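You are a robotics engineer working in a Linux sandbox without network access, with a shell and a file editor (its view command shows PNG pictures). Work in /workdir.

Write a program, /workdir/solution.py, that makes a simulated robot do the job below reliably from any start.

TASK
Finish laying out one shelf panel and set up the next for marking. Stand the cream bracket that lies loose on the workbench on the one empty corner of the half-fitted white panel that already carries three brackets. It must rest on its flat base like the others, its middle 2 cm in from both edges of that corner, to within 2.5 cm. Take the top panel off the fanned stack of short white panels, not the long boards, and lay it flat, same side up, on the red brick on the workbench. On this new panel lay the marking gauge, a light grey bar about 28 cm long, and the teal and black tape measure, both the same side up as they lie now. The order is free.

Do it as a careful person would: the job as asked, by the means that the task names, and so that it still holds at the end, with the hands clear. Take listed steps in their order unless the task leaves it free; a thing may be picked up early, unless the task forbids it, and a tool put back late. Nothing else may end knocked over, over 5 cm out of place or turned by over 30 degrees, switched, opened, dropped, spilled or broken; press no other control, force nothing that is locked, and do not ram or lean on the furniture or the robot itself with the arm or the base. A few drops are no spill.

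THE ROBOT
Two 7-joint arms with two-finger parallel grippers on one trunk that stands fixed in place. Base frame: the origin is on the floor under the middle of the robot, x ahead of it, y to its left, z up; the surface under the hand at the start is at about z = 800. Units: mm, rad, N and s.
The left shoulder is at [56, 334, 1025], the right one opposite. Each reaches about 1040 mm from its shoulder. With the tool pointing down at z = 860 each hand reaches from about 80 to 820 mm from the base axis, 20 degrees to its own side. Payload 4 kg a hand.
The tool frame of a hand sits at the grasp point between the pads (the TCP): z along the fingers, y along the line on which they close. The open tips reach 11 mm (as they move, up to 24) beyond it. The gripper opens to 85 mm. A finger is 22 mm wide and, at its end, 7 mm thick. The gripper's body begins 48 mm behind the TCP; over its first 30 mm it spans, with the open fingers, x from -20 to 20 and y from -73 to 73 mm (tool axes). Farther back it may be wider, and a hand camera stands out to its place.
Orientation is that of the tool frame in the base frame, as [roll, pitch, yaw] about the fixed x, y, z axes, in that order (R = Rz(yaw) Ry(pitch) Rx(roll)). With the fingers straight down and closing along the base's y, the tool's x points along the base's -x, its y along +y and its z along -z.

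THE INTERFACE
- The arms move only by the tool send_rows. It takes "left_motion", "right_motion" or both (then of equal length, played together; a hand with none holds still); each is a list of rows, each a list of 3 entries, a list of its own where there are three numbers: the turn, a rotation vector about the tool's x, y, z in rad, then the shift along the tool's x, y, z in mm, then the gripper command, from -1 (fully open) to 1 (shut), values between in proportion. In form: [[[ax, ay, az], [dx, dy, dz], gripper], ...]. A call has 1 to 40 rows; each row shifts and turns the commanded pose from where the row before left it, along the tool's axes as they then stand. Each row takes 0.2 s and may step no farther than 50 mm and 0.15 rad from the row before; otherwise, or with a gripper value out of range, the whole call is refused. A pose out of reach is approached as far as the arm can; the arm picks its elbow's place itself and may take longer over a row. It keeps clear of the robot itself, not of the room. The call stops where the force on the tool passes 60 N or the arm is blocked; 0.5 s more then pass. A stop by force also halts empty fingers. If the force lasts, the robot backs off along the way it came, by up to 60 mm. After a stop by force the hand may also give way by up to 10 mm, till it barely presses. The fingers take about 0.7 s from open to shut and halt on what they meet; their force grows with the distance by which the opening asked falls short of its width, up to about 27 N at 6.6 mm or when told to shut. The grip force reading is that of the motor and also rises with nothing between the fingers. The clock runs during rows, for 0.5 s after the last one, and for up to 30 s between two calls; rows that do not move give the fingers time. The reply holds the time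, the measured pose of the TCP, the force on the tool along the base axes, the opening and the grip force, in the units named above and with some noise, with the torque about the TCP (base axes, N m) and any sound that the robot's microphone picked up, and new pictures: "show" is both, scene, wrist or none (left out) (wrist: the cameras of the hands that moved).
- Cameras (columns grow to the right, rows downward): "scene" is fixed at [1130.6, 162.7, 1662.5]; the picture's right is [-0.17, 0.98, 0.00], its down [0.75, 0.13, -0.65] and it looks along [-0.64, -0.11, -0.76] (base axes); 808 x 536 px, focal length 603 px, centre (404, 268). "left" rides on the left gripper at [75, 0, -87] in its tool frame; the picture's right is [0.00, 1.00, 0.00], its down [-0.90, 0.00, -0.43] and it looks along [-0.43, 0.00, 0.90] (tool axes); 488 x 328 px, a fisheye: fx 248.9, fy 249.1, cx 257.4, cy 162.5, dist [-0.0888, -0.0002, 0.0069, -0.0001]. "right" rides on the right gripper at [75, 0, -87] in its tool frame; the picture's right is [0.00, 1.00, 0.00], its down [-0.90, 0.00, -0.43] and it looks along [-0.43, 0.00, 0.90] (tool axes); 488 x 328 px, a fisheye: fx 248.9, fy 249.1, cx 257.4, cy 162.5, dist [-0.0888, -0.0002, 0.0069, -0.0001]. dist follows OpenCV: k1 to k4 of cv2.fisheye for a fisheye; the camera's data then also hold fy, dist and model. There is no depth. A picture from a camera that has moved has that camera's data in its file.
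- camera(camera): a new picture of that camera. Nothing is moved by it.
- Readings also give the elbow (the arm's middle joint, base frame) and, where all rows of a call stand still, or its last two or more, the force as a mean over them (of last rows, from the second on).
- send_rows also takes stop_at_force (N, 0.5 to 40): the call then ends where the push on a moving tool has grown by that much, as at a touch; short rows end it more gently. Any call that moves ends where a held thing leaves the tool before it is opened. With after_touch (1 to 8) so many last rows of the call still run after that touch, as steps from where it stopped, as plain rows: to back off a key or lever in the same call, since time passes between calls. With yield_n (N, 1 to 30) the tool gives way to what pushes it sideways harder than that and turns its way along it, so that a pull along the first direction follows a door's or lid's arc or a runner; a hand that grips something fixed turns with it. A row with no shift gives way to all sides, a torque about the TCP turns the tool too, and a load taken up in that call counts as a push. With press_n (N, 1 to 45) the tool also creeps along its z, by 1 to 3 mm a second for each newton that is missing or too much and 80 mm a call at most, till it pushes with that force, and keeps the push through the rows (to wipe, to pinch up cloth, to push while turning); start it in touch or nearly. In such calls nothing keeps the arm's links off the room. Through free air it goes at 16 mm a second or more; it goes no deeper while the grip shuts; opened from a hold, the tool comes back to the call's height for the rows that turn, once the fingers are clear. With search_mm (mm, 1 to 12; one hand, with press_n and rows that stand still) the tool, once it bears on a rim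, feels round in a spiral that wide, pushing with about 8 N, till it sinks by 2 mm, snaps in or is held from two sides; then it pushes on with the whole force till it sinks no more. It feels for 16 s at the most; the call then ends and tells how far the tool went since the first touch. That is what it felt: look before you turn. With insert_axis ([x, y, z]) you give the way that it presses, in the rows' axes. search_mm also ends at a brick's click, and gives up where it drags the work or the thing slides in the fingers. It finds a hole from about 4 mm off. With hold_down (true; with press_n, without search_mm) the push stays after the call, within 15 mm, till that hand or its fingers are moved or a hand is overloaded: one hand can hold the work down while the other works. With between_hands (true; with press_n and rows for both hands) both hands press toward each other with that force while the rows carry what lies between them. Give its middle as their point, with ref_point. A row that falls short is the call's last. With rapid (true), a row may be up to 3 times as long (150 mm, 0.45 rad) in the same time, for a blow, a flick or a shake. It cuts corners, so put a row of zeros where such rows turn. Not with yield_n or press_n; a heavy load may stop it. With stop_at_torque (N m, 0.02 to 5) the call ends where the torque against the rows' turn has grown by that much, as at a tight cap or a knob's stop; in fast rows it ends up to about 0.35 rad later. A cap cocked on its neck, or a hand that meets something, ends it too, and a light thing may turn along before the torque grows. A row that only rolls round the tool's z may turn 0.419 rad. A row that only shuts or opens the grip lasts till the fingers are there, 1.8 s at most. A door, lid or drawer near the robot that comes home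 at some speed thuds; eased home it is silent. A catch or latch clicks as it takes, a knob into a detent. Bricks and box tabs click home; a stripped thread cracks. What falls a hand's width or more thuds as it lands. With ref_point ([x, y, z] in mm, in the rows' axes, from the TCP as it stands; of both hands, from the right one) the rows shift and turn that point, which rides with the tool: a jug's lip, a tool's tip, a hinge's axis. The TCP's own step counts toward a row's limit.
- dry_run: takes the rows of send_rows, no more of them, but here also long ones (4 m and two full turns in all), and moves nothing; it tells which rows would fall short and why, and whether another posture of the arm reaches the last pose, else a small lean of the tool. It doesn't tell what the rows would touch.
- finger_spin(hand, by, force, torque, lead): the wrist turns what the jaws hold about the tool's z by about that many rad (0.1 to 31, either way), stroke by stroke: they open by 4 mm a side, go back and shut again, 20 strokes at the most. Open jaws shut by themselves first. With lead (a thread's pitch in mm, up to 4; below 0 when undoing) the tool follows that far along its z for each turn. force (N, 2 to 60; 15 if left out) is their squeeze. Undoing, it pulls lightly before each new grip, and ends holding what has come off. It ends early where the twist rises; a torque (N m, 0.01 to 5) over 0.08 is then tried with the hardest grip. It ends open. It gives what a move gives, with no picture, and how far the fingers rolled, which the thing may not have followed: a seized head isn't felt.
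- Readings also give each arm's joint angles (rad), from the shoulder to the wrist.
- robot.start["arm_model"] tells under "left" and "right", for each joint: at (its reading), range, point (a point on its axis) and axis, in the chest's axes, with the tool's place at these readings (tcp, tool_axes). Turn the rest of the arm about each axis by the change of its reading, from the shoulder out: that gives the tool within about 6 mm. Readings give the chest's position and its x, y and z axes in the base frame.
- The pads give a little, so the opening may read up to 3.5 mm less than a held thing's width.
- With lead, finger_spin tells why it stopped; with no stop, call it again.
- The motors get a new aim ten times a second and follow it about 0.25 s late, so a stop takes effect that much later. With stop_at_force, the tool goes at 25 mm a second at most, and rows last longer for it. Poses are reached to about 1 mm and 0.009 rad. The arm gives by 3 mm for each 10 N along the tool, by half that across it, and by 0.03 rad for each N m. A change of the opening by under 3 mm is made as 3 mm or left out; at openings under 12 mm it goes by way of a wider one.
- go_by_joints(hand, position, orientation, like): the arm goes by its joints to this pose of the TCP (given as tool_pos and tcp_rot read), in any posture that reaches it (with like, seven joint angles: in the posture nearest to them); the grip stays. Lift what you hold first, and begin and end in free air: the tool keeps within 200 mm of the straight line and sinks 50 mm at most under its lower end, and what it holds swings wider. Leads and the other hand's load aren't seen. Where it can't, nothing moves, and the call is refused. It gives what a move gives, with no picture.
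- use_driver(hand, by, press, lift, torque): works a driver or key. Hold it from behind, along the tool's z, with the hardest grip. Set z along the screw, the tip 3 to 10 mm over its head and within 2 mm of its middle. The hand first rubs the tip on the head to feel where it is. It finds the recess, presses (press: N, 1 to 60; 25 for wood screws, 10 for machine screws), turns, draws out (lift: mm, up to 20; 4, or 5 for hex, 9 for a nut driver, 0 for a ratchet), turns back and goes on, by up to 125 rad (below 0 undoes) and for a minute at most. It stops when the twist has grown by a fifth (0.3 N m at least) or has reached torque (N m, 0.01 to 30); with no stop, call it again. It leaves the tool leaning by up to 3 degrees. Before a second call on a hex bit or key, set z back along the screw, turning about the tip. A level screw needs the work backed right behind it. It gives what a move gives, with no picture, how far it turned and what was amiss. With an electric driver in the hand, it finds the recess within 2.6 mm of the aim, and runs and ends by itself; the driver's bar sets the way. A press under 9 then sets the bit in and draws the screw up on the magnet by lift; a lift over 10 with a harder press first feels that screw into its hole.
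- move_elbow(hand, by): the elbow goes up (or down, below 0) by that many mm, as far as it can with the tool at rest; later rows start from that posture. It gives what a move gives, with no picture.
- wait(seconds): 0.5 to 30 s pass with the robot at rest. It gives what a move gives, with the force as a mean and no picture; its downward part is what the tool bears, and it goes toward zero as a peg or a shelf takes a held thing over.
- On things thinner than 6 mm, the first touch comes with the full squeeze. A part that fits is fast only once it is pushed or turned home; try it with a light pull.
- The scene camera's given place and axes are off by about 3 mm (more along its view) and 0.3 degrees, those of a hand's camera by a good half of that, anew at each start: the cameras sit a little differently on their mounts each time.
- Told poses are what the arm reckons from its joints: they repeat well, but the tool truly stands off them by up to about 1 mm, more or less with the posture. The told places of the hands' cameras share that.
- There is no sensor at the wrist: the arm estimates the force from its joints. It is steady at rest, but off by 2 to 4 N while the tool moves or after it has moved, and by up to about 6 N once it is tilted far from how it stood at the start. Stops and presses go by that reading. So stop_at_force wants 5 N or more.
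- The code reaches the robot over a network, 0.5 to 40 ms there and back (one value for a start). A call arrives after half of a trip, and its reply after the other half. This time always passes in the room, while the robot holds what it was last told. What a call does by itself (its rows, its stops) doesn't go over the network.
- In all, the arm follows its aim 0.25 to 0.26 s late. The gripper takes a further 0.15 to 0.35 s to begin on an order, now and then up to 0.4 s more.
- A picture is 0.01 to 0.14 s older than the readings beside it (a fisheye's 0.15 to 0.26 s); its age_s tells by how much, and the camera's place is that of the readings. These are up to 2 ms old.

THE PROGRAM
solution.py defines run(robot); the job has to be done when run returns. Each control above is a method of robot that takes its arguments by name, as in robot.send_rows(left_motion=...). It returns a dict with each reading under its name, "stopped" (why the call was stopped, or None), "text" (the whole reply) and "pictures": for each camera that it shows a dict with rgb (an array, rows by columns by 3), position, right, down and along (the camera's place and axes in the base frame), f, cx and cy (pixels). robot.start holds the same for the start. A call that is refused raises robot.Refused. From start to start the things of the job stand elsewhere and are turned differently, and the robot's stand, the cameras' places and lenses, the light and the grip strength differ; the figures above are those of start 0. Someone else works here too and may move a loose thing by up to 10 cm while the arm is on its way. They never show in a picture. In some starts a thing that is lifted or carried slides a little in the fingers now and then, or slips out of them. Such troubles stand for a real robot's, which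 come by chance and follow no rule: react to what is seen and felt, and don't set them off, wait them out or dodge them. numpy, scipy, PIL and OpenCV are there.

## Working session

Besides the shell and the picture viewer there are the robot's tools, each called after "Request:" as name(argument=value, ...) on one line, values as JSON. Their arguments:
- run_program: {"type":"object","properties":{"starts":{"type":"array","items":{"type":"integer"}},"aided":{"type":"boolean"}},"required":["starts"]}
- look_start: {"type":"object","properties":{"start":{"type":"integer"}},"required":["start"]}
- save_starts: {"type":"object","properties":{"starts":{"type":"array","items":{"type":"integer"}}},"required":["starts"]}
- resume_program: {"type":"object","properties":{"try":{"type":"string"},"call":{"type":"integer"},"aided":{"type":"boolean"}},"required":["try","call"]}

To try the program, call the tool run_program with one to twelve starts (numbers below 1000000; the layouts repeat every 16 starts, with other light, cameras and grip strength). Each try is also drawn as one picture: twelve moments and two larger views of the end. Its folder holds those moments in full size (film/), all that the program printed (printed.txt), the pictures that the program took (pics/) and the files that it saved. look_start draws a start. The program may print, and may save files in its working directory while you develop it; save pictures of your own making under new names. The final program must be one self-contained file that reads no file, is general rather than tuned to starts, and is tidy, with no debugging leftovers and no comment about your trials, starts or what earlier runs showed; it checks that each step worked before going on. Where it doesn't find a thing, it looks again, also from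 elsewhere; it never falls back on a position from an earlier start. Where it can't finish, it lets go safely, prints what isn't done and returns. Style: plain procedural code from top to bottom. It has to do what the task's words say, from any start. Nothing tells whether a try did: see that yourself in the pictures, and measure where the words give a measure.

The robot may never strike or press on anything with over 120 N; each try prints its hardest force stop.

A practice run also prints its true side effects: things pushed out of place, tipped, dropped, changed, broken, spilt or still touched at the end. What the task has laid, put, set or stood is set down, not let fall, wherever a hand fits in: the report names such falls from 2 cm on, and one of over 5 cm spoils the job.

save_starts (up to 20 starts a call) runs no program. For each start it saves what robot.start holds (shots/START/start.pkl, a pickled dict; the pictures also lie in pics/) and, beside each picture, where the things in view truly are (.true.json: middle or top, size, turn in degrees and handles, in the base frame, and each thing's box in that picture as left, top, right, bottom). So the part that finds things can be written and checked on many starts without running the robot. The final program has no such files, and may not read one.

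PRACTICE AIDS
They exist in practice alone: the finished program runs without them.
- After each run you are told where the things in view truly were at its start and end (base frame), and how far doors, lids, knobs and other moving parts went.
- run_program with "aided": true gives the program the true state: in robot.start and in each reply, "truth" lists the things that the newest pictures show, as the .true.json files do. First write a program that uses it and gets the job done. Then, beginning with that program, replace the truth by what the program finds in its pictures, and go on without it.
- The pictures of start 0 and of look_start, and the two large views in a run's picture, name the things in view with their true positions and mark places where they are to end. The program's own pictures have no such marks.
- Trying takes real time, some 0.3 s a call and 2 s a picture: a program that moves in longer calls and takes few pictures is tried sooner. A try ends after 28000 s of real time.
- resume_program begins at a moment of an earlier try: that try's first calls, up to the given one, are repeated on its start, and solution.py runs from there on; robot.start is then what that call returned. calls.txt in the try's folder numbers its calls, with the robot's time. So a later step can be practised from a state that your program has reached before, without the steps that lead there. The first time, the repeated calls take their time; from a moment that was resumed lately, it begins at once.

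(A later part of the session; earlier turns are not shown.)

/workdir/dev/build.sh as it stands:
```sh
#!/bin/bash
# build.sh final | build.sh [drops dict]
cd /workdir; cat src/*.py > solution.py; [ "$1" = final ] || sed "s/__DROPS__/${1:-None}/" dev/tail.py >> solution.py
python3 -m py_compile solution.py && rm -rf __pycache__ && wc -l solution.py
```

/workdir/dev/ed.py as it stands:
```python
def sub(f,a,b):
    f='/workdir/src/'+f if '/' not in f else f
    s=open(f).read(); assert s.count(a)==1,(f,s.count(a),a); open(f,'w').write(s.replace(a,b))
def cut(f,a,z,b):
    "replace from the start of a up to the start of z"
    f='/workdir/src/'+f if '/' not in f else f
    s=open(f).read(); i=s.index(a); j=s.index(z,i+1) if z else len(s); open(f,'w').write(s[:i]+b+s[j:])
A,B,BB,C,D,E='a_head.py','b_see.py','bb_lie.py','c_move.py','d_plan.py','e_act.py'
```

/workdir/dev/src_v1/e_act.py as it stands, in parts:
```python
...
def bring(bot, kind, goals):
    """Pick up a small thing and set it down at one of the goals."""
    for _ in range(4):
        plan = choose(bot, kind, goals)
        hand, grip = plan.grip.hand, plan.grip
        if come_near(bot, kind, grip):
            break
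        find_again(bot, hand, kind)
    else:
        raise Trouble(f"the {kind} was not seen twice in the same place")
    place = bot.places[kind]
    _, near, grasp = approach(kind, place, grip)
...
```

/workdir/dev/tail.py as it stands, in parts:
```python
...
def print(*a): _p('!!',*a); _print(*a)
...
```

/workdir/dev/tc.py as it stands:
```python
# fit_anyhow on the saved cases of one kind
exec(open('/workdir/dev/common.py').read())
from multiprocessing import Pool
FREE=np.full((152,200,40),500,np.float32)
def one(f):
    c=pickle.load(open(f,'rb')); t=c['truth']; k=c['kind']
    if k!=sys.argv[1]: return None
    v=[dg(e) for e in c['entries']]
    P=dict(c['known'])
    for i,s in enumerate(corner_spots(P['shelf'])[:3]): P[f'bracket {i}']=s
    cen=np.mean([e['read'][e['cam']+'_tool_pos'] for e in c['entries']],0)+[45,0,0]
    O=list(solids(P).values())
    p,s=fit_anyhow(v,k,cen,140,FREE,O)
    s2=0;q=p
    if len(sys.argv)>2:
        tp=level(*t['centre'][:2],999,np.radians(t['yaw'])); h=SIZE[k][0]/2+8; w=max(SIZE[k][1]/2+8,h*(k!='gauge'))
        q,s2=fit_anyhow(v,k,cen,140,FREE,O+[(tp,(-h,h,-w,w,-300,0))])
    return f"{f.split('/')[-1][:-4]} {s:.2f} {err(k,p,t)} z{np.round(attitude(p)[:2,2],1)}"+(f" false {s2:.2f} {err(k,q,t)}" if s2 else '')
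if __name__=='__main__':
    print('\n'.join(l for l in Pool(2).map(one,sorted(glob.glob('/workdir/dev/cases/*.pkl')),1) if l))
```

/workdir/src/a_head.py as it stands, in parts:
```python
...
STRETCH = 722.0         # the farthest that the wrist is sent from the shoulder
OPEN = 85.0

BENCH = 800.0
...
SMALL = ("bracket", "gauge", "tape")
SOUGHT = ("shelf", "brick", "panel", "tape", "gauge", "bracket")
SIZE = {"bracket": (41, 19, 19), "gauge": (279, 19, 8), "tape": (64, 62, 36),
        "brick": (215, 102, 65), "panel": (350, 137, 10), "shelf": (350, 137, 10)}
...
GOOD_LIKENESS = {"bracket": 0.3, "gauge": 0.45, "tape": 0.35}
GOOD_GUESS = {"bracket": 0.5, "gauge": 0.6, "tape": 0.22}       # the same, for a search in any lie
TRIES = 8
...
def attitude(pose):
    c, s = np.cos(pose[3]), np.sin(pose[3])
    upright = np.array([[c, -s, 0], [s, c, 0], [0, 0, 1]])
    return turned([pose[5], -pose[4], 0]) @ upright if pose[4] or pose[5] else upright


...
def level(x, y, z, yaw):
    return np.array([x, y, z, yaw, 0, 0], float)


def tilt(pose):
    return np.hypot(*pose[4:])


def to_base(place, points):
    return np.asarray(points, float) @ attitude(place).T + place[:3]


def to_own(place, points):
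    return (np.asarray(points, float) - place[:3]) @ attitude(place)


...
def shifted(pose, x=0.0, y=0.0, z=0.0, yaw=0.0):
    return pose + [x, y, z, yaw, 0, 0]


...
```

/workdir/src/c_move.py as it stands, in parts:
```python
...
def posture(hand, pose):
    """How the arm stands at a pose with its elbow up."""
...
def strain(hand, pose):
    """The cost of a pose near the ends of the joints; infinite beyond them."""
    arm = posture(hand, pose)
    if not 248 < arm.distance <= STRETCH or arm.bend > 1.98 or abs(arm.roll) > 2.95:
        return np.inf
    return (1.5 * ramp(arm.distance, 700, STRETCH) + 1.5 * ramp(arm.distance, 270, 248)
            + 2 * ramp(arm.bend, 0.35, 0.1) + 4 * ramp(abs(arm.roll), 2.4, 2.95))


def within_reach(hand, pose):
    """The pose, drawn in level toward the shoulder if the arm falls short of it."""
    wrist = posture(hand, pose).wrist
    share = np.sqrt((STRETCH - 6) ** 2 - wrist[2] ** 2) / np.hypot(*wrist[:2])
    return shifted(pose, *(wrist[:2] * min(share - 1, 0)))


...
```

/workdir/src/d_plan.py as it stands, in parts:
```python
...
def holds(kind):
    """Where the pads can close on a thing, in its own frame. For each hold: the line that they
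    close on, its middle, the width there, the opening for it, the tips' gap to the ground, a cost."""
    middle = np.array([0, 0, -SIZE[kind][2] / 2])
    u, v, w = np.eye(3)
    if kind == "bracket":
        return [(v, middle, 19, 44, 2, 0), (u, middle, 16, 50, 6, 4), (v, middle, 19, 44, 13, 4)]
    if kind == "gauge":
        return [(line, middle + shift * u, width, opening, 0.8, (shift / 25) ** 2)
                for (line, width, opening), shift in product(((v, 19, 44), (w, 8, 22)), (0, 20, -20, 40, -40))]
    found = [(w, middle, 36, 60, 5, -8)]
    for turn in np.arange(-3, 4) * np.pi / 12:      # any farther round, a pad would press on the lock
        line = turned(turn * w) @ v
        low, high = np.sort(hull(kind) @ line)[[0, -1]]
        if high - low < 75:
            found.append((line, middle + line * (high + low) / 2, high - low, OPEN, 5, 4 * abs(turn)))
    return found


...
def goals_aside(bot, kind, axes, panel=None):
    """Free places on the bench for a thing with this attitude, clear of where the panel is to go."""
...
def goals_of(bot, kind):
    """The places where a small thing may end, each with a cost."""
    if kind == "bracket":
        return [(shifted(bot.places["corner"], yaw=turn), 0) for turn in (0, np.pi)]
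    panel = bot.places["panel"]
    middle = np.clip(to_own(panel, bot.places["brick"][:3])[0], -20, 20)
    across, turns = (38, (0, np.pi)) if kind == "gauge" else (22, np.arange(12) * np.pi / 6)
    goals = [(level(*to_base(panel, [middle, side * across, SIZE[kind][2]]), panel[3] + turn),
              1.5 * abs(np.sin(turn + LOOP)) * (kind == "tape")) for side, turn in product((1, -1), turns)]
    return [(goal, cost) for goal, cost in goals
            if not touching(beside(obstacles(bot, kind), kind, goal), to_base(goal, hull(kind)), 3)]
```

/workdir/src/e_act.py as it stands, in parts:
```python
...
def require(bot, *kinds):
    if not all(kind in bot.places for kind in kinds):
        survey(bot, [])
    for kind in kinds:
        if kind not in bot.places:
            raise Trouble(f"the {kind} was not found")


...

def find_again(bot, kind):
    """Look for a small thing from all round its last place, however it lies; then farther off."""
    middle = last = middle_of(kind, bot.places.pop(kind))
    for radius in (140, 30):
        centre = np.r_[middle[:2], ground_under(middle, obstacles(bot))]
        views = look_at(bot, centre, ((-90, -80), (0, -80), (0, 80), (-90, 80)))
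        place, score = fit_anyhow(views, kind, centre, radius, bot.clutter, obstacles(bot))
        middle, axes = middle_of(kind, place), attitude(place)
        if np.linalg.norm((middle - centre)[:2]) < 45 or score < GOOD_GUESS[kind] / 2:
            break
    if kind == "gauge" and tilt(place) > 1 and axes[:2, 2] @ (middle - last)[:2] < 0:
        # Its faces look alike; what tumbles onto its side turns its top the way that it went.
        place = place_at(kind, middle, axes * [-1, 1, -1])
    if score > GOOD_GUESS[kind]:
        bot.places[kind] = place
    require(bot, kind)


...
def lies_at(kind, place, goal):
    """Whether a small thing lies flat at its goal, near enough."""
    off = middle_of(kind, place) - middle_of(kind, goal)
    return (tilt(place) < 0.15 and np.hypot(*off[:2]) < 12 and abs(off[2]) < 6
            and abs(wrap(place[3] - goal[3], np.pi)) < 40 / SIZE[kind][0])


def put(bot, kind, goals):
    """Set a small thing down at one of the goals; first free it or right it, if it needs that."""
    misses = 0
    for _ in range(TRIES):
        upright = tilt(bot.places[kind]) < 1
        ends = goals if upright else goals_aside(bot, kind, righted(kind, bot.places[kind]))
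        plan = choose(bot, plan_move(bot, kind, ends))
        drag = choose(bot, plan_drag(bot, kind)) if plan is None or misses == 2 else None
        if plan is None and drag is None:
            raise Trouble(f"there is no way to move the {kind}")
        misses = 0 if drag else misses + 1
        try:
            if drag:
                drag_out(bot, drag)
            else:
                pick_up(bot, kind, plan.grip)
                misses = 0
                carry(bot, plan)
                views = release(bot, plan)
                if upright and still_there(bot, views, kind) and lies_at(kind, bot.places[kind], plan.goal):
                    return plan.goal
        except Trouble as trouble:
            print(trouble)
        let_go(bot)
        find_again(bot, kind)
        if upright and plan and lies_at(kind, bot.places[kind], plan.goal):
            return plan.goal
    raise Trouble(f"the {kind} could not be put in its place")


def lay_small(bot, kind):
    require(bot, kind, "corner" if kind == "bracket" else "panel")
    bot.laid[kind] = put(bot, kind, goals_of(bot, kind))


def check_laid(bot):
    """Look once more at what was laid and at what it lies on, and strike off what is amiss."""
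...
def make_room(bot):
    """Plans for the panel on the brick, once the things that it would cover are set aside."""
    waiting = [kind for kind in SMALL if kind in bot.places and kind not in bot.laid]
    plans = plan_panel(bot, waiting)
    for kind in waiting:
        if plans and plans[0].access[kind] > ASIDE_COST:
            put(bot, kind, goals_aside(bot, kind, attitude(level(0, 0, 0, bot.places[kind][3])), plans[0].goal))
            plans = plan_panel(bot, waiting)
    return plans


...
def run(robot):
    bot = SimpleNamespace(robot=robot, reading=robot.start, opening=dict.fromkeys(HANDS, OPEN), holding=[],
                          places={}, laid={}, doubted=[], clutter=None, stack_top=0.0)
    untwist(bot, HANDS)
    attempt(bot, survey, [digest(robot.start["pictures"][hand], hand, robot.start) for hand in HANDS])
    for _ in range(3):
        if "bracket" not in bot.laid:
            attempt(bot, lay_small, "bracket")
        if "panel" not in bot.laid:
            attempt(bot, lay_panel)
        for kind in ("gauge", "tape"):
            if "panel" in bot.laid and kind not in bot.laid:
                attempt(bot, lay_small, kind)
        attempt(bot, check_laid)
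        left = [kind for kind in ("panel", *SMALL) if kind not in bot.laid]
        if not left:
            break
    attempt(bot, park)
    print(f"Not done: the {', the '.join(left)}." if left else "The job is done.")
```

```bash
cd /workdir && export OMP_NUM_THREADS=1; python3 dev/tc.py gauge f | sed 's/ z\[[^]]*\]//'; python3 dev/tc.py tape | sed 's/ z\[[^]]*\]//'
cat > /tmp/e.py <<'EOF'
exec(open('/workdir/dev/ed.py').read())
sub(C,'''    """The pose, drawn in level toward the shoulder if the arm falls short of it."""
    wrist = posture(hand, pose).wrist
    share = np.sqrt((STRETCH - 6) ** 2 - wrist[2] ** 2) / np.hypot(*wrist[:2])
    return shifted(pose, *(wrist[:2] * min(share - 1, 0)))
''','''    """The pose, leaning less and drawn in toward the shoulder as far as the arm needs that."""
    while posture(hand, pose).bend > BEND and tilt(pose) > 0.05:
        pose = np.r_[pose[:4], 0.9 * pose[4:]]
    wrist = posture(hand, pose).wrist
    share = np.sqrt((STRETCH - 6) ** 2 - wrist[2] ** 2) / np.hypot(*wrist[:2])
    return shifted(pose, *(wrist[:2] * min(share - 1, 0)))
''')
sub(C,'arm.bend > 1.98','arm.bend > BEND')
sub(A,'''OPEN = 85.0
''','''BEND = 1.98             # the most that the wrist is bent
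OPEN = 85.0
''')
EOF
python3 /tmp/e.py
cat > /tmp/t.py <<'EOF'
exec(open('/workdir/dev/common.py').read())
for hand,p in (('right',[580,-158,865,0,-0.6,0.5]),('right',[584,-214,951,0,-0.6,0.5]),('left',[765,80,1080,np.pi,.5,0]),('left',[600,0,1080,np.pi,.42,0]),('left',[450,-100,1080,np.pi,.1,0]),('left',[680,300,1035,np.pi,0,0]),('left',[680,100,1035,np.pi,0.15,0]),('left',[800,100,1035,np.pi,0.15,0]),('left',[800,-100,950,np.pi,0.3,0])):
    p=np.array(p,float); a=posture(hand,p); q=within_reach(hand,p); print(np.round(p,2),round(a.distance),round(a.bend,2),'->',np.round(q,2),round(posture(hand,q).bend,2))
EOF
python3 /tmp/t.py
```

```text
015_start12_02 0.78 (-3,1,0 y-0 t0/180) false 0.50 (-103,-99,10 y-3 t0/180)
015_start12_03 0.84 (-2,2,0 y-0 t0/180) false 0.52 (-104,-112,10 y-6 t0/180)
015_start13_05 0.88 (2,-2,0 y-0 t0/0) false 0.54 (-90,-103,38 y-2 t15/0)
015_start13_07 0.89 (-0,-2,0 y1 t0/0) false 0.62 (-25,-147,16 y-2 t90/0)
015_start13_09 0.88 (-1,-2,0 y0 t0/0) false 0.63 (-19,-150,16 y1 t90/0)
015_start14_08 0.70 (-2,3,1 y-1 t2/2) false 0.45 (-27,-143,83 y50 t90/2)
015_start14_10 0.71 (-2,2,1 y0 t2/2) false 0.50 (-62,88,125 y1 t23/2)
015_start14_13 0.88 (-0,1,2 y1 t1/172) false 0.36 (-53,-52,70 y0 t0/172)
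015_start14_14 0.87 (-1,-0,-3 y0 t0/178) false 0.39 (-3,-109,81 y13 t90/178)
015_start14_15 0.79 (-0,-0,-3 y-1 t0/179) false 0.45 (-71,89,148 y1 t34/179)
015_start14_32 0.62 (-1,5,0 y-0 t0/180) false 0.54 (-41,77,131 y-1 t23/180)
017_start12_04 0.88 (-1,1,-2 y0 t0/164) false 0.48 (-98,-108,61 y-8 t25/164)
017_start12_05 0.84 (2,1,1 y1 t90/90) false 0.35 (-52,-144,77 y34 t6/90)
017_start12_06 0.82 (2,2,1 y0 t90/90) false 0.39 (-20,-130,121 y62 t90/90)
017_start12_07 0.83 (3,2,0 y-0 t0/0) false 0.41 (-123,44,0 y-0 t0/0)
017_start14_02 0.70 (-1,1,0 y0 t0/0) false 0.32 (-174,-99,84 y-80 t33/0)
017_start14_03 0.71 (-1,-2,0 y-0 t0/0) false 0.30 (-58,-166,66 y25 t90/0)
017_start14_04 0.71 (-1,2,1 y-0 t2/2) false 0.44 (-93,41,150 y-11 t90/2)
017_start14_05 0.84 (-1,0,-3 y-1 t0/1) false 0.40 (-46,-52,129 y-1 t30/1)
015_start12_10 0.56 (3,2,0 y-1 t0/0)
015_start12_11 0.53 (3,2,0 y-2 t0/0)
015_start12_41 0.57 (3,2,0 y-2 t0/0)
015_start13_02 0.59 (2,-3,0 y-0 t0/0)
015_start13_03 0.58 (1,-3,0 y1 t0/0)
015_start13_04 0.62 (2,-2,0 y0 t0/0)
015_start14_16 0.71 (-2,0,0 y-0 t0/0)
015_start14_17 0.48 (1,1,-1 y-139 t90/90)
015_start14_18 0.46 (3,-1,-1 y177 t90/90)
015_start14_19 0.46 (9,-2,4 y-94 t76/90)
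015_start14_22 0.38 (4,0,-1 y-154 t90/90)
015_start14_23 0.43 (-0,-2,7 y-149 t83/90)
015_start14_36 0.28 (1,-5,3 y-175 t83/90)
015_start14_37 0.50 (6,4,-1 y-125 t90/90)
015_start14_40 0.29 (0,-1,2 y-143 t81/90)
017_start12_08 0.50 (2,1,0 y-3 t0/0)
017_start12_09 0.54 (2,2,0 y-3 t0/0)
017_start14_06 0.75 (-0,1,-1 y-1 t0/3)
017_start14_07 0.70 (-1,1,0 y-1 t0/0)
017_start14_08 0.63 (-1,-0,0 y5 t0/0)
[ 5.80e+02 -1.58e+02  8.65e+02  0.00e+00 -6.00e-01  5.00e-01] 693 1.85 -> [ 5.80e+02 -1.58e+02  8.65e+02  0.00e+00 -6.00e-01  5.00e-01] 1.85
[ 5.84e+02 -2.14e+02  9.51e+02  0.00e+00 -6.00e-01  5.00e-01] 709 2.07 -> [ 5.84e+02 -2.14e+02  9.51e+02  0.00e+00 -4.90e-01  4.00e-01] 1.9
[7.65e+02 8.00e+01 1.08e+03 3.14e+00 5.00e-01 0.00e+00] 695 1.22 -> [7.65e+02 8.00e+01 1.08e+03 3.14e+00 5.00e-01 0.00e+00] 1.22
[6.00e+02 0.00e+00 1.08e+03 3.14e+00 4.20e-01 0.00e+00] 631 1.18 -> [6.00e+02 0.00e+00 1.08e+03 3.14e+00 4.20e-01 0.00e+00] 1.18
[ 4.50e+02 -1.00e+02  1.08e+03  3.14e+00  1.00e-01  0.00e+00] 671 1.59 -> [ 4.50e+02 -1.00e+02  1.08e+03  3.14e+00  1.00e-01  0.00e+00] 1.59
[ 680.    300.   1035.      3.14    0.      0.  ] 700 1.69 -> [ 680.    300.   1035.      3.14    0.      0.  ] 1.69
[6.800e+02 1.000e+02 1.035e+03 3.140e+00 1.500e-01 0.000e+00] 697 1.53 -> [6.800e+02 1.000e+02 1.035e+03 3.140e+00 1.500e-01 0.000e+00] 1.53
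[8.000e+02 1.000e+02 1.035e+03 3.140e+00 1.500e-01 0.000e+00] 799 1.84 -> [7.1305e+02 1.2925e+02 1.0350e+03 3.1400e+00 1.5000e-01 0.0000e+00] 1.62
[ 8.00e+02 -1.00e+02  9.50e+02  3.14e+00  3.00e-01  0.00e+00] 813 1.59 -> [ 7.1606e+02 -4.3990e+01  9.5000e+02  3.1400e+00  3.0000e-01  0.0000e+00] 1.37
```

```bash
cd /workdir && cat > /tmp/e.py <<'EOF'
exec(open('/workdir/dev/ed.py').read())
sub(A,'{"bracket": 0.5, "gauge": 0.6, "tape": 0.22}   ','{"bracket": 0.45, "gauge": 0.6, "tape": 0.22}  ')
sub(E,'''    """Set a small thing down at one of the goals; first free it or right it, if it needs that."""''',
'''    """Set a small thing down at one of the places that goals gives; first free it or right it, if need be."""''')
sub(E,'ends = goals if upright else','ends = goals() if upright else')
sub(E,'''        find_again(bot, kind)
        if upright and plan and lies_at(kind, bot.places[kind], plan.goal):
            return plan.goal
''','''        find_again(bot, kind)
        if upright and plan and lies_at(kind, bot.places[kind], plan.goal):
            return plan.goal
        if any(np.linalg.norm(bot.places[kind][:2] - goal[:2]) < 150 for other, goal in bot.laid.items() if other in SMALL):
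            check_laid(bot)
''')
sub(E,'put(bot, kind, goals_of(bot, kind))','put(bot, kind, partial(goals_of, bot, kind))')
sub(E,'''            put(bot, kind, goals_aside(bot, kind, attitude(level(0, 0, 0, bot.places[kind][3])), plans[0].goal))
''','''            flat = attitude(level(*bot.places[kind][:4]))
            put(bot, kind, partial(goals_aside, bot, kind, flat, plans[0].goal))
''')
sub(E,'for _ in range(3):\n        if "bracket"','for _ in range(4):\n        if "bracket"')
EOF
python3 /tmp/e.py; sed -n '/^def put/,/^def make_room/p' src/e_act.py; df -h /workdir | tail -1
```

```text
def put(bot, kind, goals):
    """Set a small thing down at one of the places that goals gives; first free it or right it, if need be."""
    misses = 0
    for _ in range(TRIES):
        upright = tilt(bot.places[kind]) < 1
        ends = goals() if upright else goals_aside(bot, kind, righted(kind, bot.places[kind]))
        plan = choose(bot, plan_move(bot, kind, ends))
        drag = choose(bot, plan_drag(bot, kind)) if plan is None or misses == 2 else None
        if plan is None and drag is None:
            raise Trouble(f"there is no way to move the {kind}")
        misses = 0 if drag else misses + 1
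        try:
            if drag:
                drag_out(bot, drag)
            else:
                pick_up(bot, kind, plan.grip)
                misses = 0
                carry(bot, plan)
                views = release(bot, plan)
                if upright and still_there(bot, views, kind) and lies_at(kind, bot.places[kind], plan.goal):
                    return plan.goal
        except Trouble as trouble:
            print(trouble)
        let_go(bot)
        find_again(bot, kind)
        if upright and plan and lies_at(kind, bot.places[kind], plan.goal):
            return plan.goal
        if any(np.linalg.norm(bot.places[kind][:2] - goal[:2]) < 150 for other, goal in bot.laid.items() if other in SMALL):
            check_laid(bot)
    raise Trouble(f"the {kind} could not be put in its place")


def lay_small(bot, kind):
    require(bot, kind, "corner" if kind == "bracket" else "panel")
    bot.laid[kind] = put(bot, kind, partial(goals_of, bot, kind))


def check_laid(bot):
    """Look once more at what was laid and at what it lies on, and strike off what is amiss."""
    for kind in [kind for kind in SMALL if kind in bot.laid]:
        goal, board = bot.laid.pop(kind), "shelf" if kind == "bracket" else "panel"
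        views = look_at(bot, goal[:3], ((-45, -50), (-45, 50)))
        if not still_there(bot, views, kind):
            find_again(bot, kind)
        if board not in bot.places or not board_stays(bot, views, board):
            print(f"the {board} is not where it was")
            bot.laid.pop(board, None)
            if board == "shelf":
                del bot.places["corner"]
        elif lies_at(kind, bot.places[kind], goal):
            bot.laid[kind] = goal


# ---------------------------------------------------------------- the panel

def make_room(bot):
/dev/vda        252G  2.3G   79G   3% /
```

```bash
cd /workdir && cat > /tmp/e.py <<'EOF'
exec(open('/workdir/dev/ed.py').read())
sub(E,'''        if any(np.linalg.norm(bot.places[kind][:2] - goal[:2]) < 150 for other, goal in bot.laid.items() if other in SMALL):
''','''        if any(np.linalg.norm((bot.places[kind] - bot.laid[other])[:2]) < 150 for other in SMALL if other in bot.laid):
''')
sub(E,'''    """Set a small thing down at one of the places that goals gives; first free it or right it, if need be."""''',
'''    """Set a small thing down at one of the places that goals gives, freeing and righting it if need be."""''')
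sub(D,'''    if kind == "bracket":
        return [(shifted(bot.places["corner"], yaw=turn), 0) for turn in (0, np.pi)]
    panel = bot.places["panel"]
    middle = np.clip(to_own(panel, ''','''    if BASE[kind] not in bot.places:
        return []
    base = bot.places[BASE[kind]]
    if kind == "bracket":
        return [(shifted(base, yaw=turn), 0) for turn in (0, np.pi)]
    middle = np.clip(to_own(base, ''')
sub(D,'to_base(panel, [middle, side * across, SIZE[kind][2]]), panel[3] + turn)','to_base(base, [middle, side * across, SIZE[kind][2]]), base[3] + turn)')
sub(A,'''SOUGHT =''','''BASE = {"bracket": "corner", "gauge": "panel", "tape": "panel"}
SOUGHT =''')
sub(E,'require(bot, kind, "corner" if kind == "bracket" else "panel")','require(bot, kind, BASE[kind])')
sub(E,'''                del bot.places["corner"]''','''                bot.places.pop("corner", None)''')
EOF
python3 /tmp/e.py; rm -f runs/0*/log.pkl.bak; dev/build.sh
```

```text
1644 solution.py
```

Request:
run_program(starts=[112,113,114,115,116,117,118,119], aided=true)

```text
start 112: the program ran to its end; ended at 1209 s after 649 calls; force stops 0; side effects: none; picture: runs/018_start112/film.png
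truly, at the start (base frame, mm): shelf bracket middle [318.0, -298.0, 809.0], turned 66.0 degrees; front corner of the half-fitted panel's bare end top [388.0, -293.0, 810.0], turned 0.0 degrees; shelf panel middle [470.0, 256.0, 885.0], turned -24.0 degrees; brick middle [410.0, -66.0, 832.0], turned 16.0 degrees; marking gauge strip middle [710.0, -120.0, 804.0], turned 0.0 degrees; tape measure middle [780.0, 153.0, 818.0], turned 98.0 degrees; shelf panel middle [468.0, 250.0, 875.0], turned -24.0 degrees; shelf panel middle [471.0, 262.0, 865.0], turned -22.0 degrees; shelf panel middle [469.0, 261.0, 855.0], turned -20.0 degrees; shelf panel middle [470.0, 262.0, 845.0], turned -18.0 degrees; shelf panel middle [471.0, 263.0, 835.0], turned -16.0 degrees; shelf panel middle [466.0, 261.0, 825.0], turned -13.0 degrees; shelf panel middle [459.0, 256.0, 815.0], turned -12.0 degrees; shelf panel middle [453.0, 253.0, 805.0], turned -10.0 degrees; shelf bracket middle [390.0, -207.0, 819.0], turned -90.0 degrees; crumpled paper wipe middle [435.0, 407.0, 812.0], its own corners [[419.0, 455.0, 808.0], [402.0, 350.0, 805.0], [475.0, 361.0, 813.0], [450.0, 468.0, 815.0]], 67% lying open
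truly, at the end (base frame, mm): shelf bracket middle [396.0, -295.0, 819.0], turned 90.0 degrees; front corner of the half-fitted panel's bare end top [388.0, -293.0, 810.0], turned 0.0 degrees; shelf panel middle [316.0, -66.0, 870.0], turned 15.0 degrees; brick middle [410.0, -66.0, 832.0], turned 16.0 degrees; marking gauge strip middle [428.0, -100.0, 879.0], turned 19.0 degrees; tape measure middle [393.0, -25.0, 893.0], turned 165.0 degrees; long drawer board middle [626.0, -454.0, 885.0], turned -6.0 degrees; long drawer board middle [626.0, -452.0, 875.0], turned -6.0 degrees; crumpled paper wipe middle [435.0, 407.0, 812.0], its own corners [[419.0, 455.0, 808.0], [402.0, 350.0, 805.0], [475.0, 361.0, 813.0], [450.0, 468.0, 815.0]], 67% lying open; long drawer board middle [628.0, -453.0, 865.0], turned -6.0 degrees; shelf panel middle [471.0, 262.0, 865.0], turned -22.0 degrees; shelf panel middle [469.0, 250.0, 875.0], turned -24.0 degrees; long drawer board middle [627.0, -449.0, 855.0], turned -6.0 degrees; shelf panel middle [470.0, 261.0, 855.0], turned -19.0 degrees; shelf panel middle [470.0, 262.0, 845.0], turned -18.0 degrees; long drawer board middle [630.0, -451.0, 845.0], turned -6.0 degrees
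truly, parts that move: spray button slides from 0 (shut) to 4 (open) mm: -0 at the start, -0 to -0 on the way, -0 at the end; pincers handle turns from 0 (shut) to 30 (open) degrees: -0 at the start, -0 to -0 on the way, -0 at the end; battery release button slides from 0 (shut) to 4 (open) mm: -0 at the start, -0 to -0 on the way, -0 at the end; charge gauge key slides from 0 (shut) to 2 (open) mm: -0 at the start, -0 to -0 on the way, -0 at the end; tape hook slides from 0 (shut) to 400 (open) mm: -0 at the start, -0 to -0 on the way, -0 at the end; blower trigger slides from 0 (shut) to 7 (open) mm: -0 at the start, -0 to -0 on the way, -0 at the end; tape lock slides from 0 (shut) to 7 (open) mm: 0 at the start, 0 to 0 on the way, 0 at the end
the fingers did not close on the bracket
the brick is not where it was
the fingers did not land on the bracket
the bracket is not where it was
the bracket is not where it was
the fingers did not land on the bracket
the bracket is not where it was
the fingers did not land on the bracket
the bracket is not where it was
the bracket is not where it was
the bracket could not be put in its place
the panel is not where it was
the panel is not where it was
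the bracket is not where it was
there is no way to move the bracket
the left hand did not get where it was sent (out of reach)
there is no way to move the bracket
there is no way to move the gauge
Not done: the bracket, the gauge.

start 113: the program ran to its end; ended at 257 s after 148 calls; force stops 0; side effects: none; picture: runs/018_start113/film.png
truly, at the start (base frame, mm): shelf bracket middle [295.0, -253.0, 809.0], turned -112.0 degrees; front corner of the half-fitted panel's bare end top [388.0, -343.0, 810.0], turned 0.0 degrees; shelf panel middle [470.0, 206.0, 885.0], turned -24.0 degrees; brick middle [471.0, -47.0, 832.0], turned 15.0 degrees; marking gauge strip middle [693.0, -192.0, 804.0], turned -7.0 degrees; tape measure middle [634.0, 12.0, 818.0], turned 178.0 degrees; shelf panel middle [468.0, 200.0, 875.0], turned -24.0 degrees; shelf panel middle [471.0, 212.0, 865.0], turned -22.0 degrees; shelf panel middle [469.0, 211.0, 855.0], turned -20.0 degrees; shelf panel middle [470.0, 212.0, 845.0], turned -18.0 degrees; shelf panel middle [471.0, 213.0, 835.0], turned -16.0 degrees; shelf panel middle [466.0, 211.0, 825.0], turned -13.0 degrees; shelf panel middle [459.0, 206.0, 815.0], turned -12.0 degrees; shelf panel middle [453.0, 203.0, 805.0], turned -10.0 degrees; shelf bracket middle [391.0, -257.0, 819.0], turned -90.0 degrees; spray button middle [705.0, 91.0, 915.0], slid to -0.0 (shut 0.0, open 4.0)
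truly, at the end (base frame, mm): shelf bracket middle [395.0, -349.0, 819.0], turned -90.0 degrees; front corner of the half-fitted panel's bare end top [388.0, -343.0, 810.0], turned 0.0 degrees; shelf panel middle [462.0, -73.0, 870.0], turned 68.0 degrees; brick middle [471.0, -47.0, 832.0], turned 15.0 degrees; marking gauge strip middle [436.0, -40.0, 879.0], turned 68.0 degrees; tape measure middle [490.0, -63.0, 893.0], turned -144.0 degrees; long drawer board middle [626.0, -503.0, 885.0], turned -6.0 degrees; pincers handle middle [448.0, 406.0, 804.0], turned to -0.0 degrees (shut 0.0, open 30.0); steel pincers middle [443.0, 392.0, 805.0], turned -155.0 degrees; crumpled paper wipe middle [435.0, 358.0, 812.0], its own corners [[419.0, 405.0, 808.0], [402.0, 300.0, 805.0], [475.0, 311.0, 813.0], [450.0, 418.0, 815.0]], 67% lying open; profile offcut middle [603.0, 423.0, 843.0], turned -72.0 degrees; long drawer board middle [626.0, -501.0, 875.0], turned -6.0 degrees; long drawer board middle [628.0, -503.0, 865.0], turned -6.0 degrees; long drawer board middle [627.0, -499.0, 855.0], turned -6.0 degrees; screw box middle [364.0, 530.0, 828.0], turned -66.0 degrees; long drawer board middle [630.0, -501.0, 845.0], turned -6.0 degrees
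truly, parts that move: spray button slides from 0 (shut) to 4 (open) mm: -0 at the start, -0 to -0 on the way, -0 at the end; tape lock slides from 0 (shut) to 7 (open) mm: 0 at the start, 0 to 0 on the way, 0 at the end; pincers handle turns from 0 (shut) to 30 (open) degrees: -0 at the start, -0 to -0 on the way, -0 at the end; tape hook slides from 0 (shut) to 400 (open) mm: -0 at the start, -0 to -0 on the way, -0 at the end; hinge arm turns from 0 (shut) to 100 (open) degrees: -0 at the start, -0 to -0 on the way, -0 at the end; charge gauge key slides from 0 (shut) to 2 (open) mm: -0 at the start, -0 to -0 on the way, -0 at the end; battery release button slides from 0 (shut) to 4 (open) mm: -0 at the start, -0 to -0 on the way, -0 at the end; blower trigger slides from 0 (shut) to 7 (open) mm: -0 at the start, -0 to -0 on the way, -0 at the end
The job is done.

start 114: the program ran to its end; ended at 279 s after 147 calls; force stops 0; side effects: none; picture: runs/018_start114/film.png
truly, at the start (base frame, mm): shelf bracket middle [282.0, -113.0, 809.0], turned 56.0 degrees; front corner of the half-fitted panel's bare end top [388.0, -243.0, 810.0], turned 0.0 degrees; shelf panel middle [470.0, 306.0, 885.0], turned -24.0 degrees; brick middle [361.0, 33.0, 832.0], turned 10.0 degrees; marking gauge strip middle [713.0, 7.0, 804.0], turned -6.0 degrees; tape measure middle [666.0, 113.0, 818.0], turned 164.0 degrees; shelf panel middle [468.0, 300.0, 875.0], turned -24.0 degrees; shelf panel middle [471.0, 312.0, 865.0], turned -22.0 degrees; shelf panel middle [469.0, 311.0, 855.0], turned -20.0 degrees; shelf panel middle [470.0, 312.0, 845.0], turned -18.0 degrees; shelf panel middle [471.0, 313.0, 835.0], turned -16.0 degrees; shelf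 panel middle [466.0, 311.0, 825.0], turned -13.0 degrees; shelf panel middle [459.0, 306.0, 815.0], turned -12.0 degrees; shelf panel middle [453.0, 303.0, 805.0], turned -10.0 degrees; crumpled paper wipe middle [435.0, 457.0, 812.0], its own corners [[419.0, 505.0, 808.0], [402.0, 400.0, 805.0], [475.0, 411.0, 813.0], [450.0, 518.0, 815.0]], 67% lying open; steel pincers middle [443.0, 492.0, 805.0], turned -155.0 degrees
truly, at the end (base frame, mm): shelf bracket middle [396.0, -248.0, 819.0], turned -90.0 degrees; front corner of the half-fitted panel's bare end top [388.0, -243.0, 810.0], turned 0.0 degrees; shelf panel middle [360.0, 32.0, 870.0], turned 13.0 degrees; brick middle [361.0, 33.0, 832.0], turned 10.0 degrees; marking gauge strip middle [376.0, -3.0, 879.0], turned 13.0 degrees; tape measure middle [359.0, 56.0, 893.0], turned 133.0 degrees; shelf panel middle [468.0, 300.0, 875.0], turned -24.0 degrees; shelf panel middle [471.0, 312.0, 865.0], turned -22.0 degrees; shelf panel middle [469.0, 311.0, 855.0], turned -20.0 degrees; long drawer board middle [626.0, -404.0, 885.0], turned -6.0 degrees; shelf panel middle [470.0, 312.0, 845.0], turned -18.0 degrees; long drawer board middle [626.0, -402.0, 875.0], turned -6.0 degrees; crumpled paper wipe middle [435.0, 457.0, 812.0], its own corners [[419.0, 505.0, 808.0], [402.0, 400.0, 805.0], [475.0, 411.0, 813.0], [450.0, 518.0, 815.0]], 67% lying open; shelf panel middle [471.0, 313.0, 835.0], turned -16.0 degrees; long drawer board middle [628.0, -403.0, 865.0], turned -6.0 degrees; long drawer board middle [627.0, -399.0, 855.0], turned -6.0 degrees
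truly, parts that move: spray button slides from 0 (shut) to 4 (open) mm: -0 at the start, -0 to -0 on the way, -0 at the end; pincers handle turns from 0 (shut) to 30 (open) degrees: -0 at the start, -0 to -0 on the way, -0 at the end; tape lock slides from 0 (shut) to 7 (open) mm: 0 at the start, 0 to 0 on the way, 0 at the end; charge gauge key slides from 0 (shut) to 2 (open) mm: -0 at the start, -0 to -0 on the way, -0 at the end; battery release button slides from 0 (shut) to 4 (open) mm: -0 at the start, -0 to -0 on the way, -0 at the end; blower trigger slides from 0 (shut) to 7 (open) mm: -0 at the start, -0 to -0 on the way, -0 at the end; tape hook slides from 0 (shut) to 400 (open) mm: -0 at the start, -0 to -0 on the way, -0 at the end
The job is done.

start 115: the program ran to its end; ended at 261 s after 146 calls; force stops 0; side effects: none; picture: runs/018_start115/film.png
truly, at the start (base frame, mm): shelf bracket middle [289.0, -217.0, 809.0], turned 58.0 degrees; front corner of the half-fitted panel's bare end top [388.0, -343.0, 810.0], turned 0.0 degrees; shelf panel middle [470.0, 206.0, 885.0], turned -24.0 degrees; brick middle [376.0, -49.0, 832.0], turned -121.0 degrees; marking gauge strip middle [738.0, -143.0, 804.0], turned -166.0 degrees; tape measure middle [753.0, 170.0, 818.0], turned 171.0 degrees; shelf panel middle [468.0, 200.0, 875.0], turned -24.0 degrees; shelf panel middle [471.0, 212.0, 865.0], turned -22.0 degrees; shelf bracket middle [390.0, -257.0, 819.0], turned -90.0 degrees; half-fitted shelf panel middle [550.0, -300.0, 805.0], turned 0.0 degrees; shelf panel middle [469.0, 211.0, 855.0], turned -20.0 degrees; shelf panel middle [470.0, 212.0, 845.0], turned -18.0 degrees; shelf panel middle [471.0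, 213.0, 835.0], turned -16.0 degrees; shelf panel middle [466.0, 211.0, 825.0], turned -13.0 degrees; shelf panel middle [459.0, 206.0, 815.0], turned -12.0 degrees; shelf panel middle [453.0, 203.0, 805.0], turned -10.0 degrees
truly, at the end (base frame, mm): shelf bracket middle [395.0, -355.0, 819.0], turned -86.0 degrees; front corner of the half-fitted panel's bare end top [388.0, -343.0, 810.0], turned 0.0 degrees; shelf panel middle [383.0, -50.0, 870.0], turned 19.0 degrees; brick middle [376.0, -49.0, 832.0], turned -121.0 degrees; marking gauge strip middle [402.0, -86.0, 879.0], turned -160.0 degrees; tape measure middle [370.0, -31.0, 893.0], turned 139.0 degrees; long drawer board middle [626.0, -504.0, 885.0], turned -6.0 degrees; pincers handle middle [448.0, 406.0, 804.0], turned to -0.0 degrees (shut 0.0, open 30.0); steel pincers middle [443.0, 392.0, 805.0], turned -155.0 degrees; crumpled paper wipe middle [435.0, 357.0, 812.0], its own corners [[419.0, 405.0, 808.0], [402.0, 300.0, 805.0], [475.0, 311.0, 813.0], [450.0, 418.0, 815.0]], 67% lying open; long drawer board middle [626.0, -502.0, 875.0], turned -6.0 degrees; profile offcut middle [603.0, 423.0, 843.0], turned -72.0 degrees; long drawer board middle [628.0, -503.0, 865.0], turned -6.0 degrees; long drawer board middle [627.0, -499.0, 855.0], turned -6.0 degrees; screw box middle [365.0, 529.0, 828.0], turned -66.0 degrees; long drawer board middle [630.0, -501.0, 845.0], turned -6.0 degrees
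truly, parts that move: pincers handle turns from 0 (shut) to 30 (open) degrees: -0 at the start, -0 to -0 on the way, -0 at the end; spray button slides from 0 (shut) to 4 (open) mm: -0 at the start, -0 to -0 on the way, -0 at the end; hinge arm turns from 0 (shut) to 100 (open) degrees: -0 at the start, -0 to -0 on the way, -0 at the end; charge gauge key slides from 0 (shut) to 2 (open) mm: -0 at the start, -0 to -0 on the way, -0 at the end; battery release button slides from 0 (shut) to 4 (open) mm: -0 at the start, -0 to -0 on the way, -0 at the end; tape lock slides from 0 (shut) to 7 (open) mm: 0 at the start, 0 to 0 on the way, 0 at the end; blower trigger slides from 0 (shut) to 7 (open) mm: -0 at the start, -0 to -0 on the way, -0 at the end; tape hook slides from 0 (shut) to 400 (open) mm: -0 at the start, -0 to -0 on the way, -0 at the end
The job is done.

start 116: the program ran to its end; ended at 267 s after 148 calls; force stops 0; side effects: none; picture: runs/018_start116/film.png
truly, at the start (base frame, mm): shelf bracket middle [376.0, -121.0, 809.0], turned -61.0 degrees; front corner of the half-fitted panel's bare end top [338.0, -293.0, 810.0], turned 0.0 degrees; shelf panel middle [420.0, 256.0, 885.0], turned -24.0 degrees; brick middle [396.0, 39.0, 832.0], turned 9.0 degrees; marking gauge strip middle [660.0, -120.0, 804.0], turned 0.0 degrees; tape measure middle [645.0, -31.0, 818.0], turned 125.0 degrees; shelf panel middle [418.0, 250.0, 875.0], turned -24.0 degrees; shelf panel middle [421.0, 262.0, 865.0], turned -22.0 degrees; shelf panel middle [419.0, 261.0, 855.0], turned -20.0 degrees; shelf panel middle [420.0, 262.0, 845.0], turned -18.0 degrees; shelf panel middle [421.0, 263.0, 835.0], turned -16.0 degrees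; shelf panel middle [416.0, 261.0, 825.0], turned -13.0 degrees; shelf panel middle [409.0, 256.0, 815.0], turned -12.0 degrees; shelf panel middle [403.0, 253.0, 805.0], turned -10.0 degrees; spray button middle [655.0, 140.0, 915.0], slid to -0.0 (shut 0.0, open 4.0); shelf bracket middle [340.0, -207.0, 819.0], turned -90.0 degrees
truly, at the end (base frame, mm): shelf bracket middle [344.0, -293.0, 819.0], turned -89.0 degrees; front corner of the half-fitted panel's bare end top [338.0, -293.0, 810.0], turned 0.0 degrees; shelf panel middle [388.0, 47.0, 870.0], turned -24.0 degrees; brick middle [396.0, 39.0, 832.0], turned 9.0 degrees; marking gauge strip middle [381.0, 7.0, 879.0], turned -24.0 degrees; tape measure middle [409.0, 62.0, 893.0], turned 125.0 degrees; long drawer board middle [576.0, -454.0, 885.0], turned -6.0 degrees; long drawer board middle [576.0, -452.0, 875.0], turned -6.0 degrees; long drawer board middle [578.0, -453.0, 865.0], turned -6.0 degrees; long drawer board middle [577.0, -449.0, 855.0], turned -6.0 degrees; profile offcut middle [553.0, 473.0, 843.0], turned -72.0 degrees; long drawer board middle [580.0, -451.0, 845.0], turned -6.0 degrees; long drawer board middle [580.0, -446.0, 835.0], turned -6.0 degrees; crumpled paper wipe middle [385.0, 407.0, 812.0], its own corners [[369.0, 455.0, 808.0], [352.0, 350.0, 805.0], [425.0, 361.0, 813.0], [400.0, 468.0, 815.0]], 67% lying open; steel pincers middle [393.0, 442.0, 805.0], turned -155.0 degrees; shelf panel middle [421.0, 262.0, 865.0], turned -22.0 degrees
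truly, parts that move: spray button slides from 0 (shut) to 4 (open) mm: -0 at the start, -0 to -0 on the way, -0 at the end; pincers handle turns from 0 (shut) to 30 (open) degrees: -0 at the start, -0 to -0 on the way, -0 at the end; battery release button slides from 0 (shut) to 4 (open) mm: -0 at the start, -0 to -0 on the way, -0 at the end; tape hook slides from 0 (shut) to 400 (open) mm: -0 at the start, -0 to -0 on the way, -0 at the end; tape lock slides from 0 (shut) to 7 (open) mm: 0 at the start, 0 to 0 on the way, 0 at the end; charge gauge key slides from 0 (shut) to 2 (open) mm: -0 at the start, -0 to -0 on the way, -0 at the end; blower trigger slides from 0 (shut) to 7 (open) mm: -0 at the start, -0 to -0 on the way, -0 at the end
The job is done.

start 117: the program ran to its end; ended at 259 s after 147 calls; force stops 0; side effects: none; picture: runs/018_start117/film.png
truly, at the start (base frame, mm): shelf bracket middle [304.0, -215.0, 809.0], turned -20.0 degrees; front corner of the half-fitted panel's bare end top [388.0, -243.0, 810.0], turned 0.0 degrees; shelf panel middle [470.0, 306.0, 885.0], turned -24.0 degrees; brick middle [399.0, 46.0, 832.0], turned 16.0 degrees; marking gauge strip middle [630.0, -65.0, 804.0], turned 1.0 degrees; tape measure middle [623.0, 112.0, 818.0], turned 156.0 degrees; shelf panel middle [468.0, 300.0, 875.0], turned -24.0 degrees; shelf panel middle [471.0, 312.0, 865.0], turned -22.0 degrees; shelf panel middle [469.0, 311.0, 855.0], turned -20.0 degrees; shelf panel middle [470.0, 312.0, 845.0], turned -18.0 degrees; shelf panel middle [471.0, 313.0, 835.0], turned -16.0 degrees; shelf panel middle [466.0, 311.0, 825.0], turned -13.0 degrees; shelf panel middle [459.0, 306.0, 815.0],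 turned -12.0 degrees; shelf panel middle [453.0, 303.0, 805.0], turned -10.0 degrees; spray button middle [705.0, 190.0, 915.0], slid to -0.0 (shut 0.0, open 4.0); sprayer collar middle [705.0, 190.0, 898.0], turned 110.0 degrees
truly, at the end (base frame, mm): shelf bracket middle [394.0, -245.0, 819.0], turned -90.0 degrees; front corner of the half-fitted panel's bare end top [388.0, -243.0, 810.0], turned 0.0 degrees; shelf panel middle [387.0, 47.0, 870.0], turned 0.0 degrees; brick middle [399.0, 46.0, 832.0], turned 16.0 degrees; marking gauge strip middle [404.0, 86.0, 879.0], turned 0.0 degrees; tape measure middle [400.0, 26.0, 893.0], turned 151.0 degrees; shelf panel middle [468.0, 300.0, 875.0], turned -24.0 degrees; shelf panel middle [471.0, 312.0, 865.0], turned -22.0 degrees; shelf panel middle [469.0, 311.0, 855.0], turned -20.0 degrees; long drawer board middle [626.0, -404.0, 885.0], turned -6.0 degrees; shelf panel middle [470.0, 312.0, 845.0], turned -18.0 degrees; long drawer board middle [626.0, -402.0, 875.0], turned -6.0 degrees; crumpled paper wipe middle [435.0, 457.0, 812.0], its own corners [[419.0, 505.0, 808.0], [402.0, 400.0, 805.0], [475.0, 411.0, 813.0], [450.0, 518.0, 815.0]], 67% lying open; shelf panel middle [471.0, 313.0, 835.0], turned -16.0 degrees; long drawer board middle [628.0, -403.0, 865.0], turned -6.0 degrees; steel pincers middle [443.0, 492.0, 805.0], turned -155.0 degrees
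truly, parts that move: spray button slides from 0 (shut) to 4 (open) mm: -0 at the start, -0 to -0 on the way, -0 at the end; tape lock slides from 0 (shut) to 7 (open) mm: 0 at the start, 0 to 0 on the way, 0 at the end; tape hook slides from 0 (shut) to 400 (open) mm: -0 at the start, -0 to -0 on the way, -0 at the end; pincers handle turns from 0 (shut) to 30 (open) degrees: -0 at the start, -0 to -0 on the way, -0 at the end; charge gauge key slides from 0 (shut) to 2 (open) mm: -0 at the start, -0 to -0 on the way, -0 at the end; battery release button slides from 0 (shut) to 4 (open) mm: -0 at the start, -0 to -0 on the way, -0 at the end; blower trigger slides from 0 (shut) to 7 (open) mm: -0 at the start, -0 to -0 on the way, -0 at the end
The job is done.

start 118: the program did not end by itself; ended at 69 s after 46 calls; force stops 0; side effects: none; picture: runs/018_start118/film.png
truly, at the start (base frame, mm): shelf bracket middle [319.0, -249.0, 809.0], turned -148.0 degrees; front corner of the half-fitted panel's bare end top [388.0, -343.0, 810.0], turned 0.0 degrees; shelf panel middle [470.0, 206.0, 885.0], turned -24.0 degrees; brick middle [356.0, -122.0, 832.0], turned 15.0 degrees; marking gauge strip middle [710.0, -170.0, 804.0], turned 0.0 degrees; tape measure middle [555.0, 42.0, 818.0], turned 78.0 degrees; shelf panel middle [468.0, 200.0, 875.0], turned -24.0 degrees; shelf panel middle [471.0, 212.0, 865.0], turned -22.0 degrees; shelf panel middle [469.0, 211.0, 855.0], turned -20.0 degrees; shelf panel middle [470.0, 212.0, 845.0], turned -18.0 degrees; shelf panel middle [471.0, 213.0, 835.0], turned -16.0 degrees; shelf panel middle [466.0, 211.0, 825.0], turned -13.0 degrees; shelf panel middle [459.0, 206.0,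 815.0], turned -12.0 degrees; shelf panel middle [453.0, 203.0, 805.0], turned -10.0 degrees; shelf bracket middle [390.0, -257.0, 819.0], turned -90.0 degrees; crumpled paper wipe middle [435.0, 357.0, 812.0], its own corners [[419.0, 405.0, 808.0], [402.0, 300.0, 805.0], [475.0, 311.0, 813.0], [450.0, 418.0, 815.0]], 67% lying open
truly, at the end (base frame, mm): shelf bracket middle [319.0, -249.0, 809.0], turned -148.0 degrees; front corner of the half-fitted panel's bare end top [388.0, -343.0, 810.0], turned 0.0 degrees; shelf panel middle [470.0, 206.0, 885.0], turned -24.0 degrees; brick middle [356.0, -122.0, 832.0], turned 15.0 degrees; marking gauge strip middle [710.0, -170.0, 804.0], turned 0.0 degrees; tape measure middle [555.0, 42.0, 818.0], turned 78.0 degrees; pincers handle middle [448.0, 406.0, 804.0], turned to -0.0 degrees (shut 0.0, open 30.0); steel pincers middle [443.0, 392.0, 805.0], turned -155.0 degrees; crumpled paper wipe middle [435.0, 357.0, 812.0], its own corners [[419.0, 405.0, 808.0], [402.0, 300.0, 805.0], [475.0, 311.0, 813.0], [450.0, 418.0, 815.0]], 67% lying open; profile offcut middle [603.0, 423.0, 843.0], turned -72.0 degrees; shelf bracket middle [390.0, -257.0, 819.0], turned -90.0 degrees; screw box middle [365.0, 529.0, 828.0], turned -66.0 degrees; shelf panel middle [471.0, 212.0, 865.0], turned -22.0 degrees; shelf panel middle [468.0, 200.0, 875.0], turned -24.0 degrees; shelf panel middle [469.0, 211.0, 855.0], turned -20.0 degrees; shelf bracket middle [488.0, 643.0, 844.0], turned -73.0 degrees
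truly, parts that move: tape lock slides from 0 (shut) to 7 (open) mm: 0 at the start, 0 to 0 on the way, 0 at the end; pincers handle turns from 0 (shut) to 30 (open) degrees: -0 at the start, -0 to -0 on the way, -0 at the end; spray button slides from 0 (shut) to 4 (open) mm: -0 at the start, -0 to -0 on the way, -0 at the end; hinge arm turns from 0 (shut) to 100 (open) degrees: -0 at the start, -0 to -0 on the way, -0 at the end; charge gauge key slides from 0 (shut) to 2 (open) mm: -0 at the start, -0 to -0 on the way, -0 at the end; battery release button slides from 0 (shut) to 4 (open) mm: -0 at the start, -0 to -0 on the way, -0 at the end; blower trigger slides from 0 (shut) to 7 (open) mm: -0 at the start, -0 to -0 on the way, -0 at the end
the left hand did not get where it was sent (out of reach)

start 119: the program ran to its end; ended at 365 s after 190 calls; force stops 0; side effects: none; picture: runs/018_start119/film.png
truly, at the start (base frame, mm): shelf bracket middle [297.0, -97.0, 809.0], turned -15.0 degrees; front corner of the half-fitted panel's bare end top [388.0, -243.0, 810.0], turned 0.0 degrees; shelf panel middle [470.0, 306.0, 885.0], turned -24.0 degrees; brick middle [457.0, 51.0, 832.0], turned -84.0 degrees; marking gauge strip middle [710.0, -70.0, 804.0], turned 0.0 degrees; tape measure middle [619.0, 141.0, 818.0], turned -89.0 degrees; shelf bracket middle [391.0, -157.0, 819.0], turned -90.0 degrees; shelf panel middle [468.0, 300.0, 875.0], turned -24.0 degrees; shelf panel middle [471.0, 312.0, 865.0], turned -22.0 degrees; shelf panel middle [469.0, 311.0, 855.0], turned -20.0 degrees; half-fitted shelf panel middle [550.0, -200.0, 805.0], turned 0.0 degrees; shelf panel middle [470.0, 312.0, 845.0], turned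 -18.0 degrees; shelf panel middle [471.0, 313.0, 835.0], turned -16.0 degrees; shelf panel middle [466.0, 311.0, 825.0], turned -13.0 degrees; shelf panel middle [459.0, 306.0, 815.0], turned -12.0 degrees; shelf panel middle [453.0, 303.0, 805.0], turned -10.0 degrees
truly, at the end (base frame, mm): shelf bracket middle [395.0, -249.0, 819.0], turned 89.0 degrees; front corner of the half-fitted panel's bare end top [388.0, -243.0, 810.0], turned 0.0 degrees; shelf panel middle [436.0, 69.0, 870.0], turned -36.0 degrees; brick middle [457.0, 51.0, 832.0], turned -84.0 degrees; marking gauge strip middle [669.0, -112.0, 804.0], turned 0.0 degrees; tape measure middle [465.0, 74.0, 893.0], turned -65.0 degrees; shelf panel middle [468.0, 300.0, 875.0], turned -24.0 degrees; shelf panel middle [470.0, 312.0, 865.0], turned -22.0 degrees; shelf panel middle [469.0, 311.0, 855.0], turned -20.0 degrees; long drawer board middle [626.0, -403.0, 885.0], turned -6.0 degrees; shelf panel middle [470.0, 312.0, 845.0], turned -18.0 degrees; long drawer board middle [626.0, -401.0, 875.0], turned -6.0 degrees; crumpled paper wipe middle [435.0, 458.0, 812.0], its own corners [[419.0, 505.0, 808.0], [402.0, 400.0, 805.0], [475.0, 411.0, 813.0], [450.0, 518.0, 815.0]], 67% lying open; shelf panel middle [471.0, 313.0, 835.0], turned -16.0 degrees; long drawer board middle [628.0, -403.0, 865.0], turned -6.0 degrees; shelf panel middle [466.0, 311.0, 825.0], turned -13.0 degrees
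truly, parts that move: pincers handle turns from 0 (shut) to 30 (open) degrees: -0 at the start, -0 to -0 on the way, -0 at the end; spray button slides from 0 (shut) to 4 (open) mm: -0 at the start, -0 to -0 on the way, -0 at the end; tape hook slides from 0 (shut) to 400 (open) mm: -0 at the start, -0 to -0 on the way, -0 at the end; charge gauge key slides from 0 (shut) to 2 (open) mm: -0 at the start, -0 to -0 on the way, -0 at the end; battery release button slides from 0 (shut) to 4 (open) mm: -0 at the start, -0 to -0 on the way, -0 at the end; blower trigger slides from 0 (shut) to 7 (open) mm: -0 at the start, -0 to -0 on the way, -0 at the end; tape lock slides from 0 (shut) to 7 (open) mm: 0 at the start, 0 to 0 on the way, 0 at the end
the gauge slipped out of the fingers
there is no way to move the gauge
there is no way to move the gauge
there is no way to move the gauge
there is no way to move the gauge
Not done: the gauge.
```

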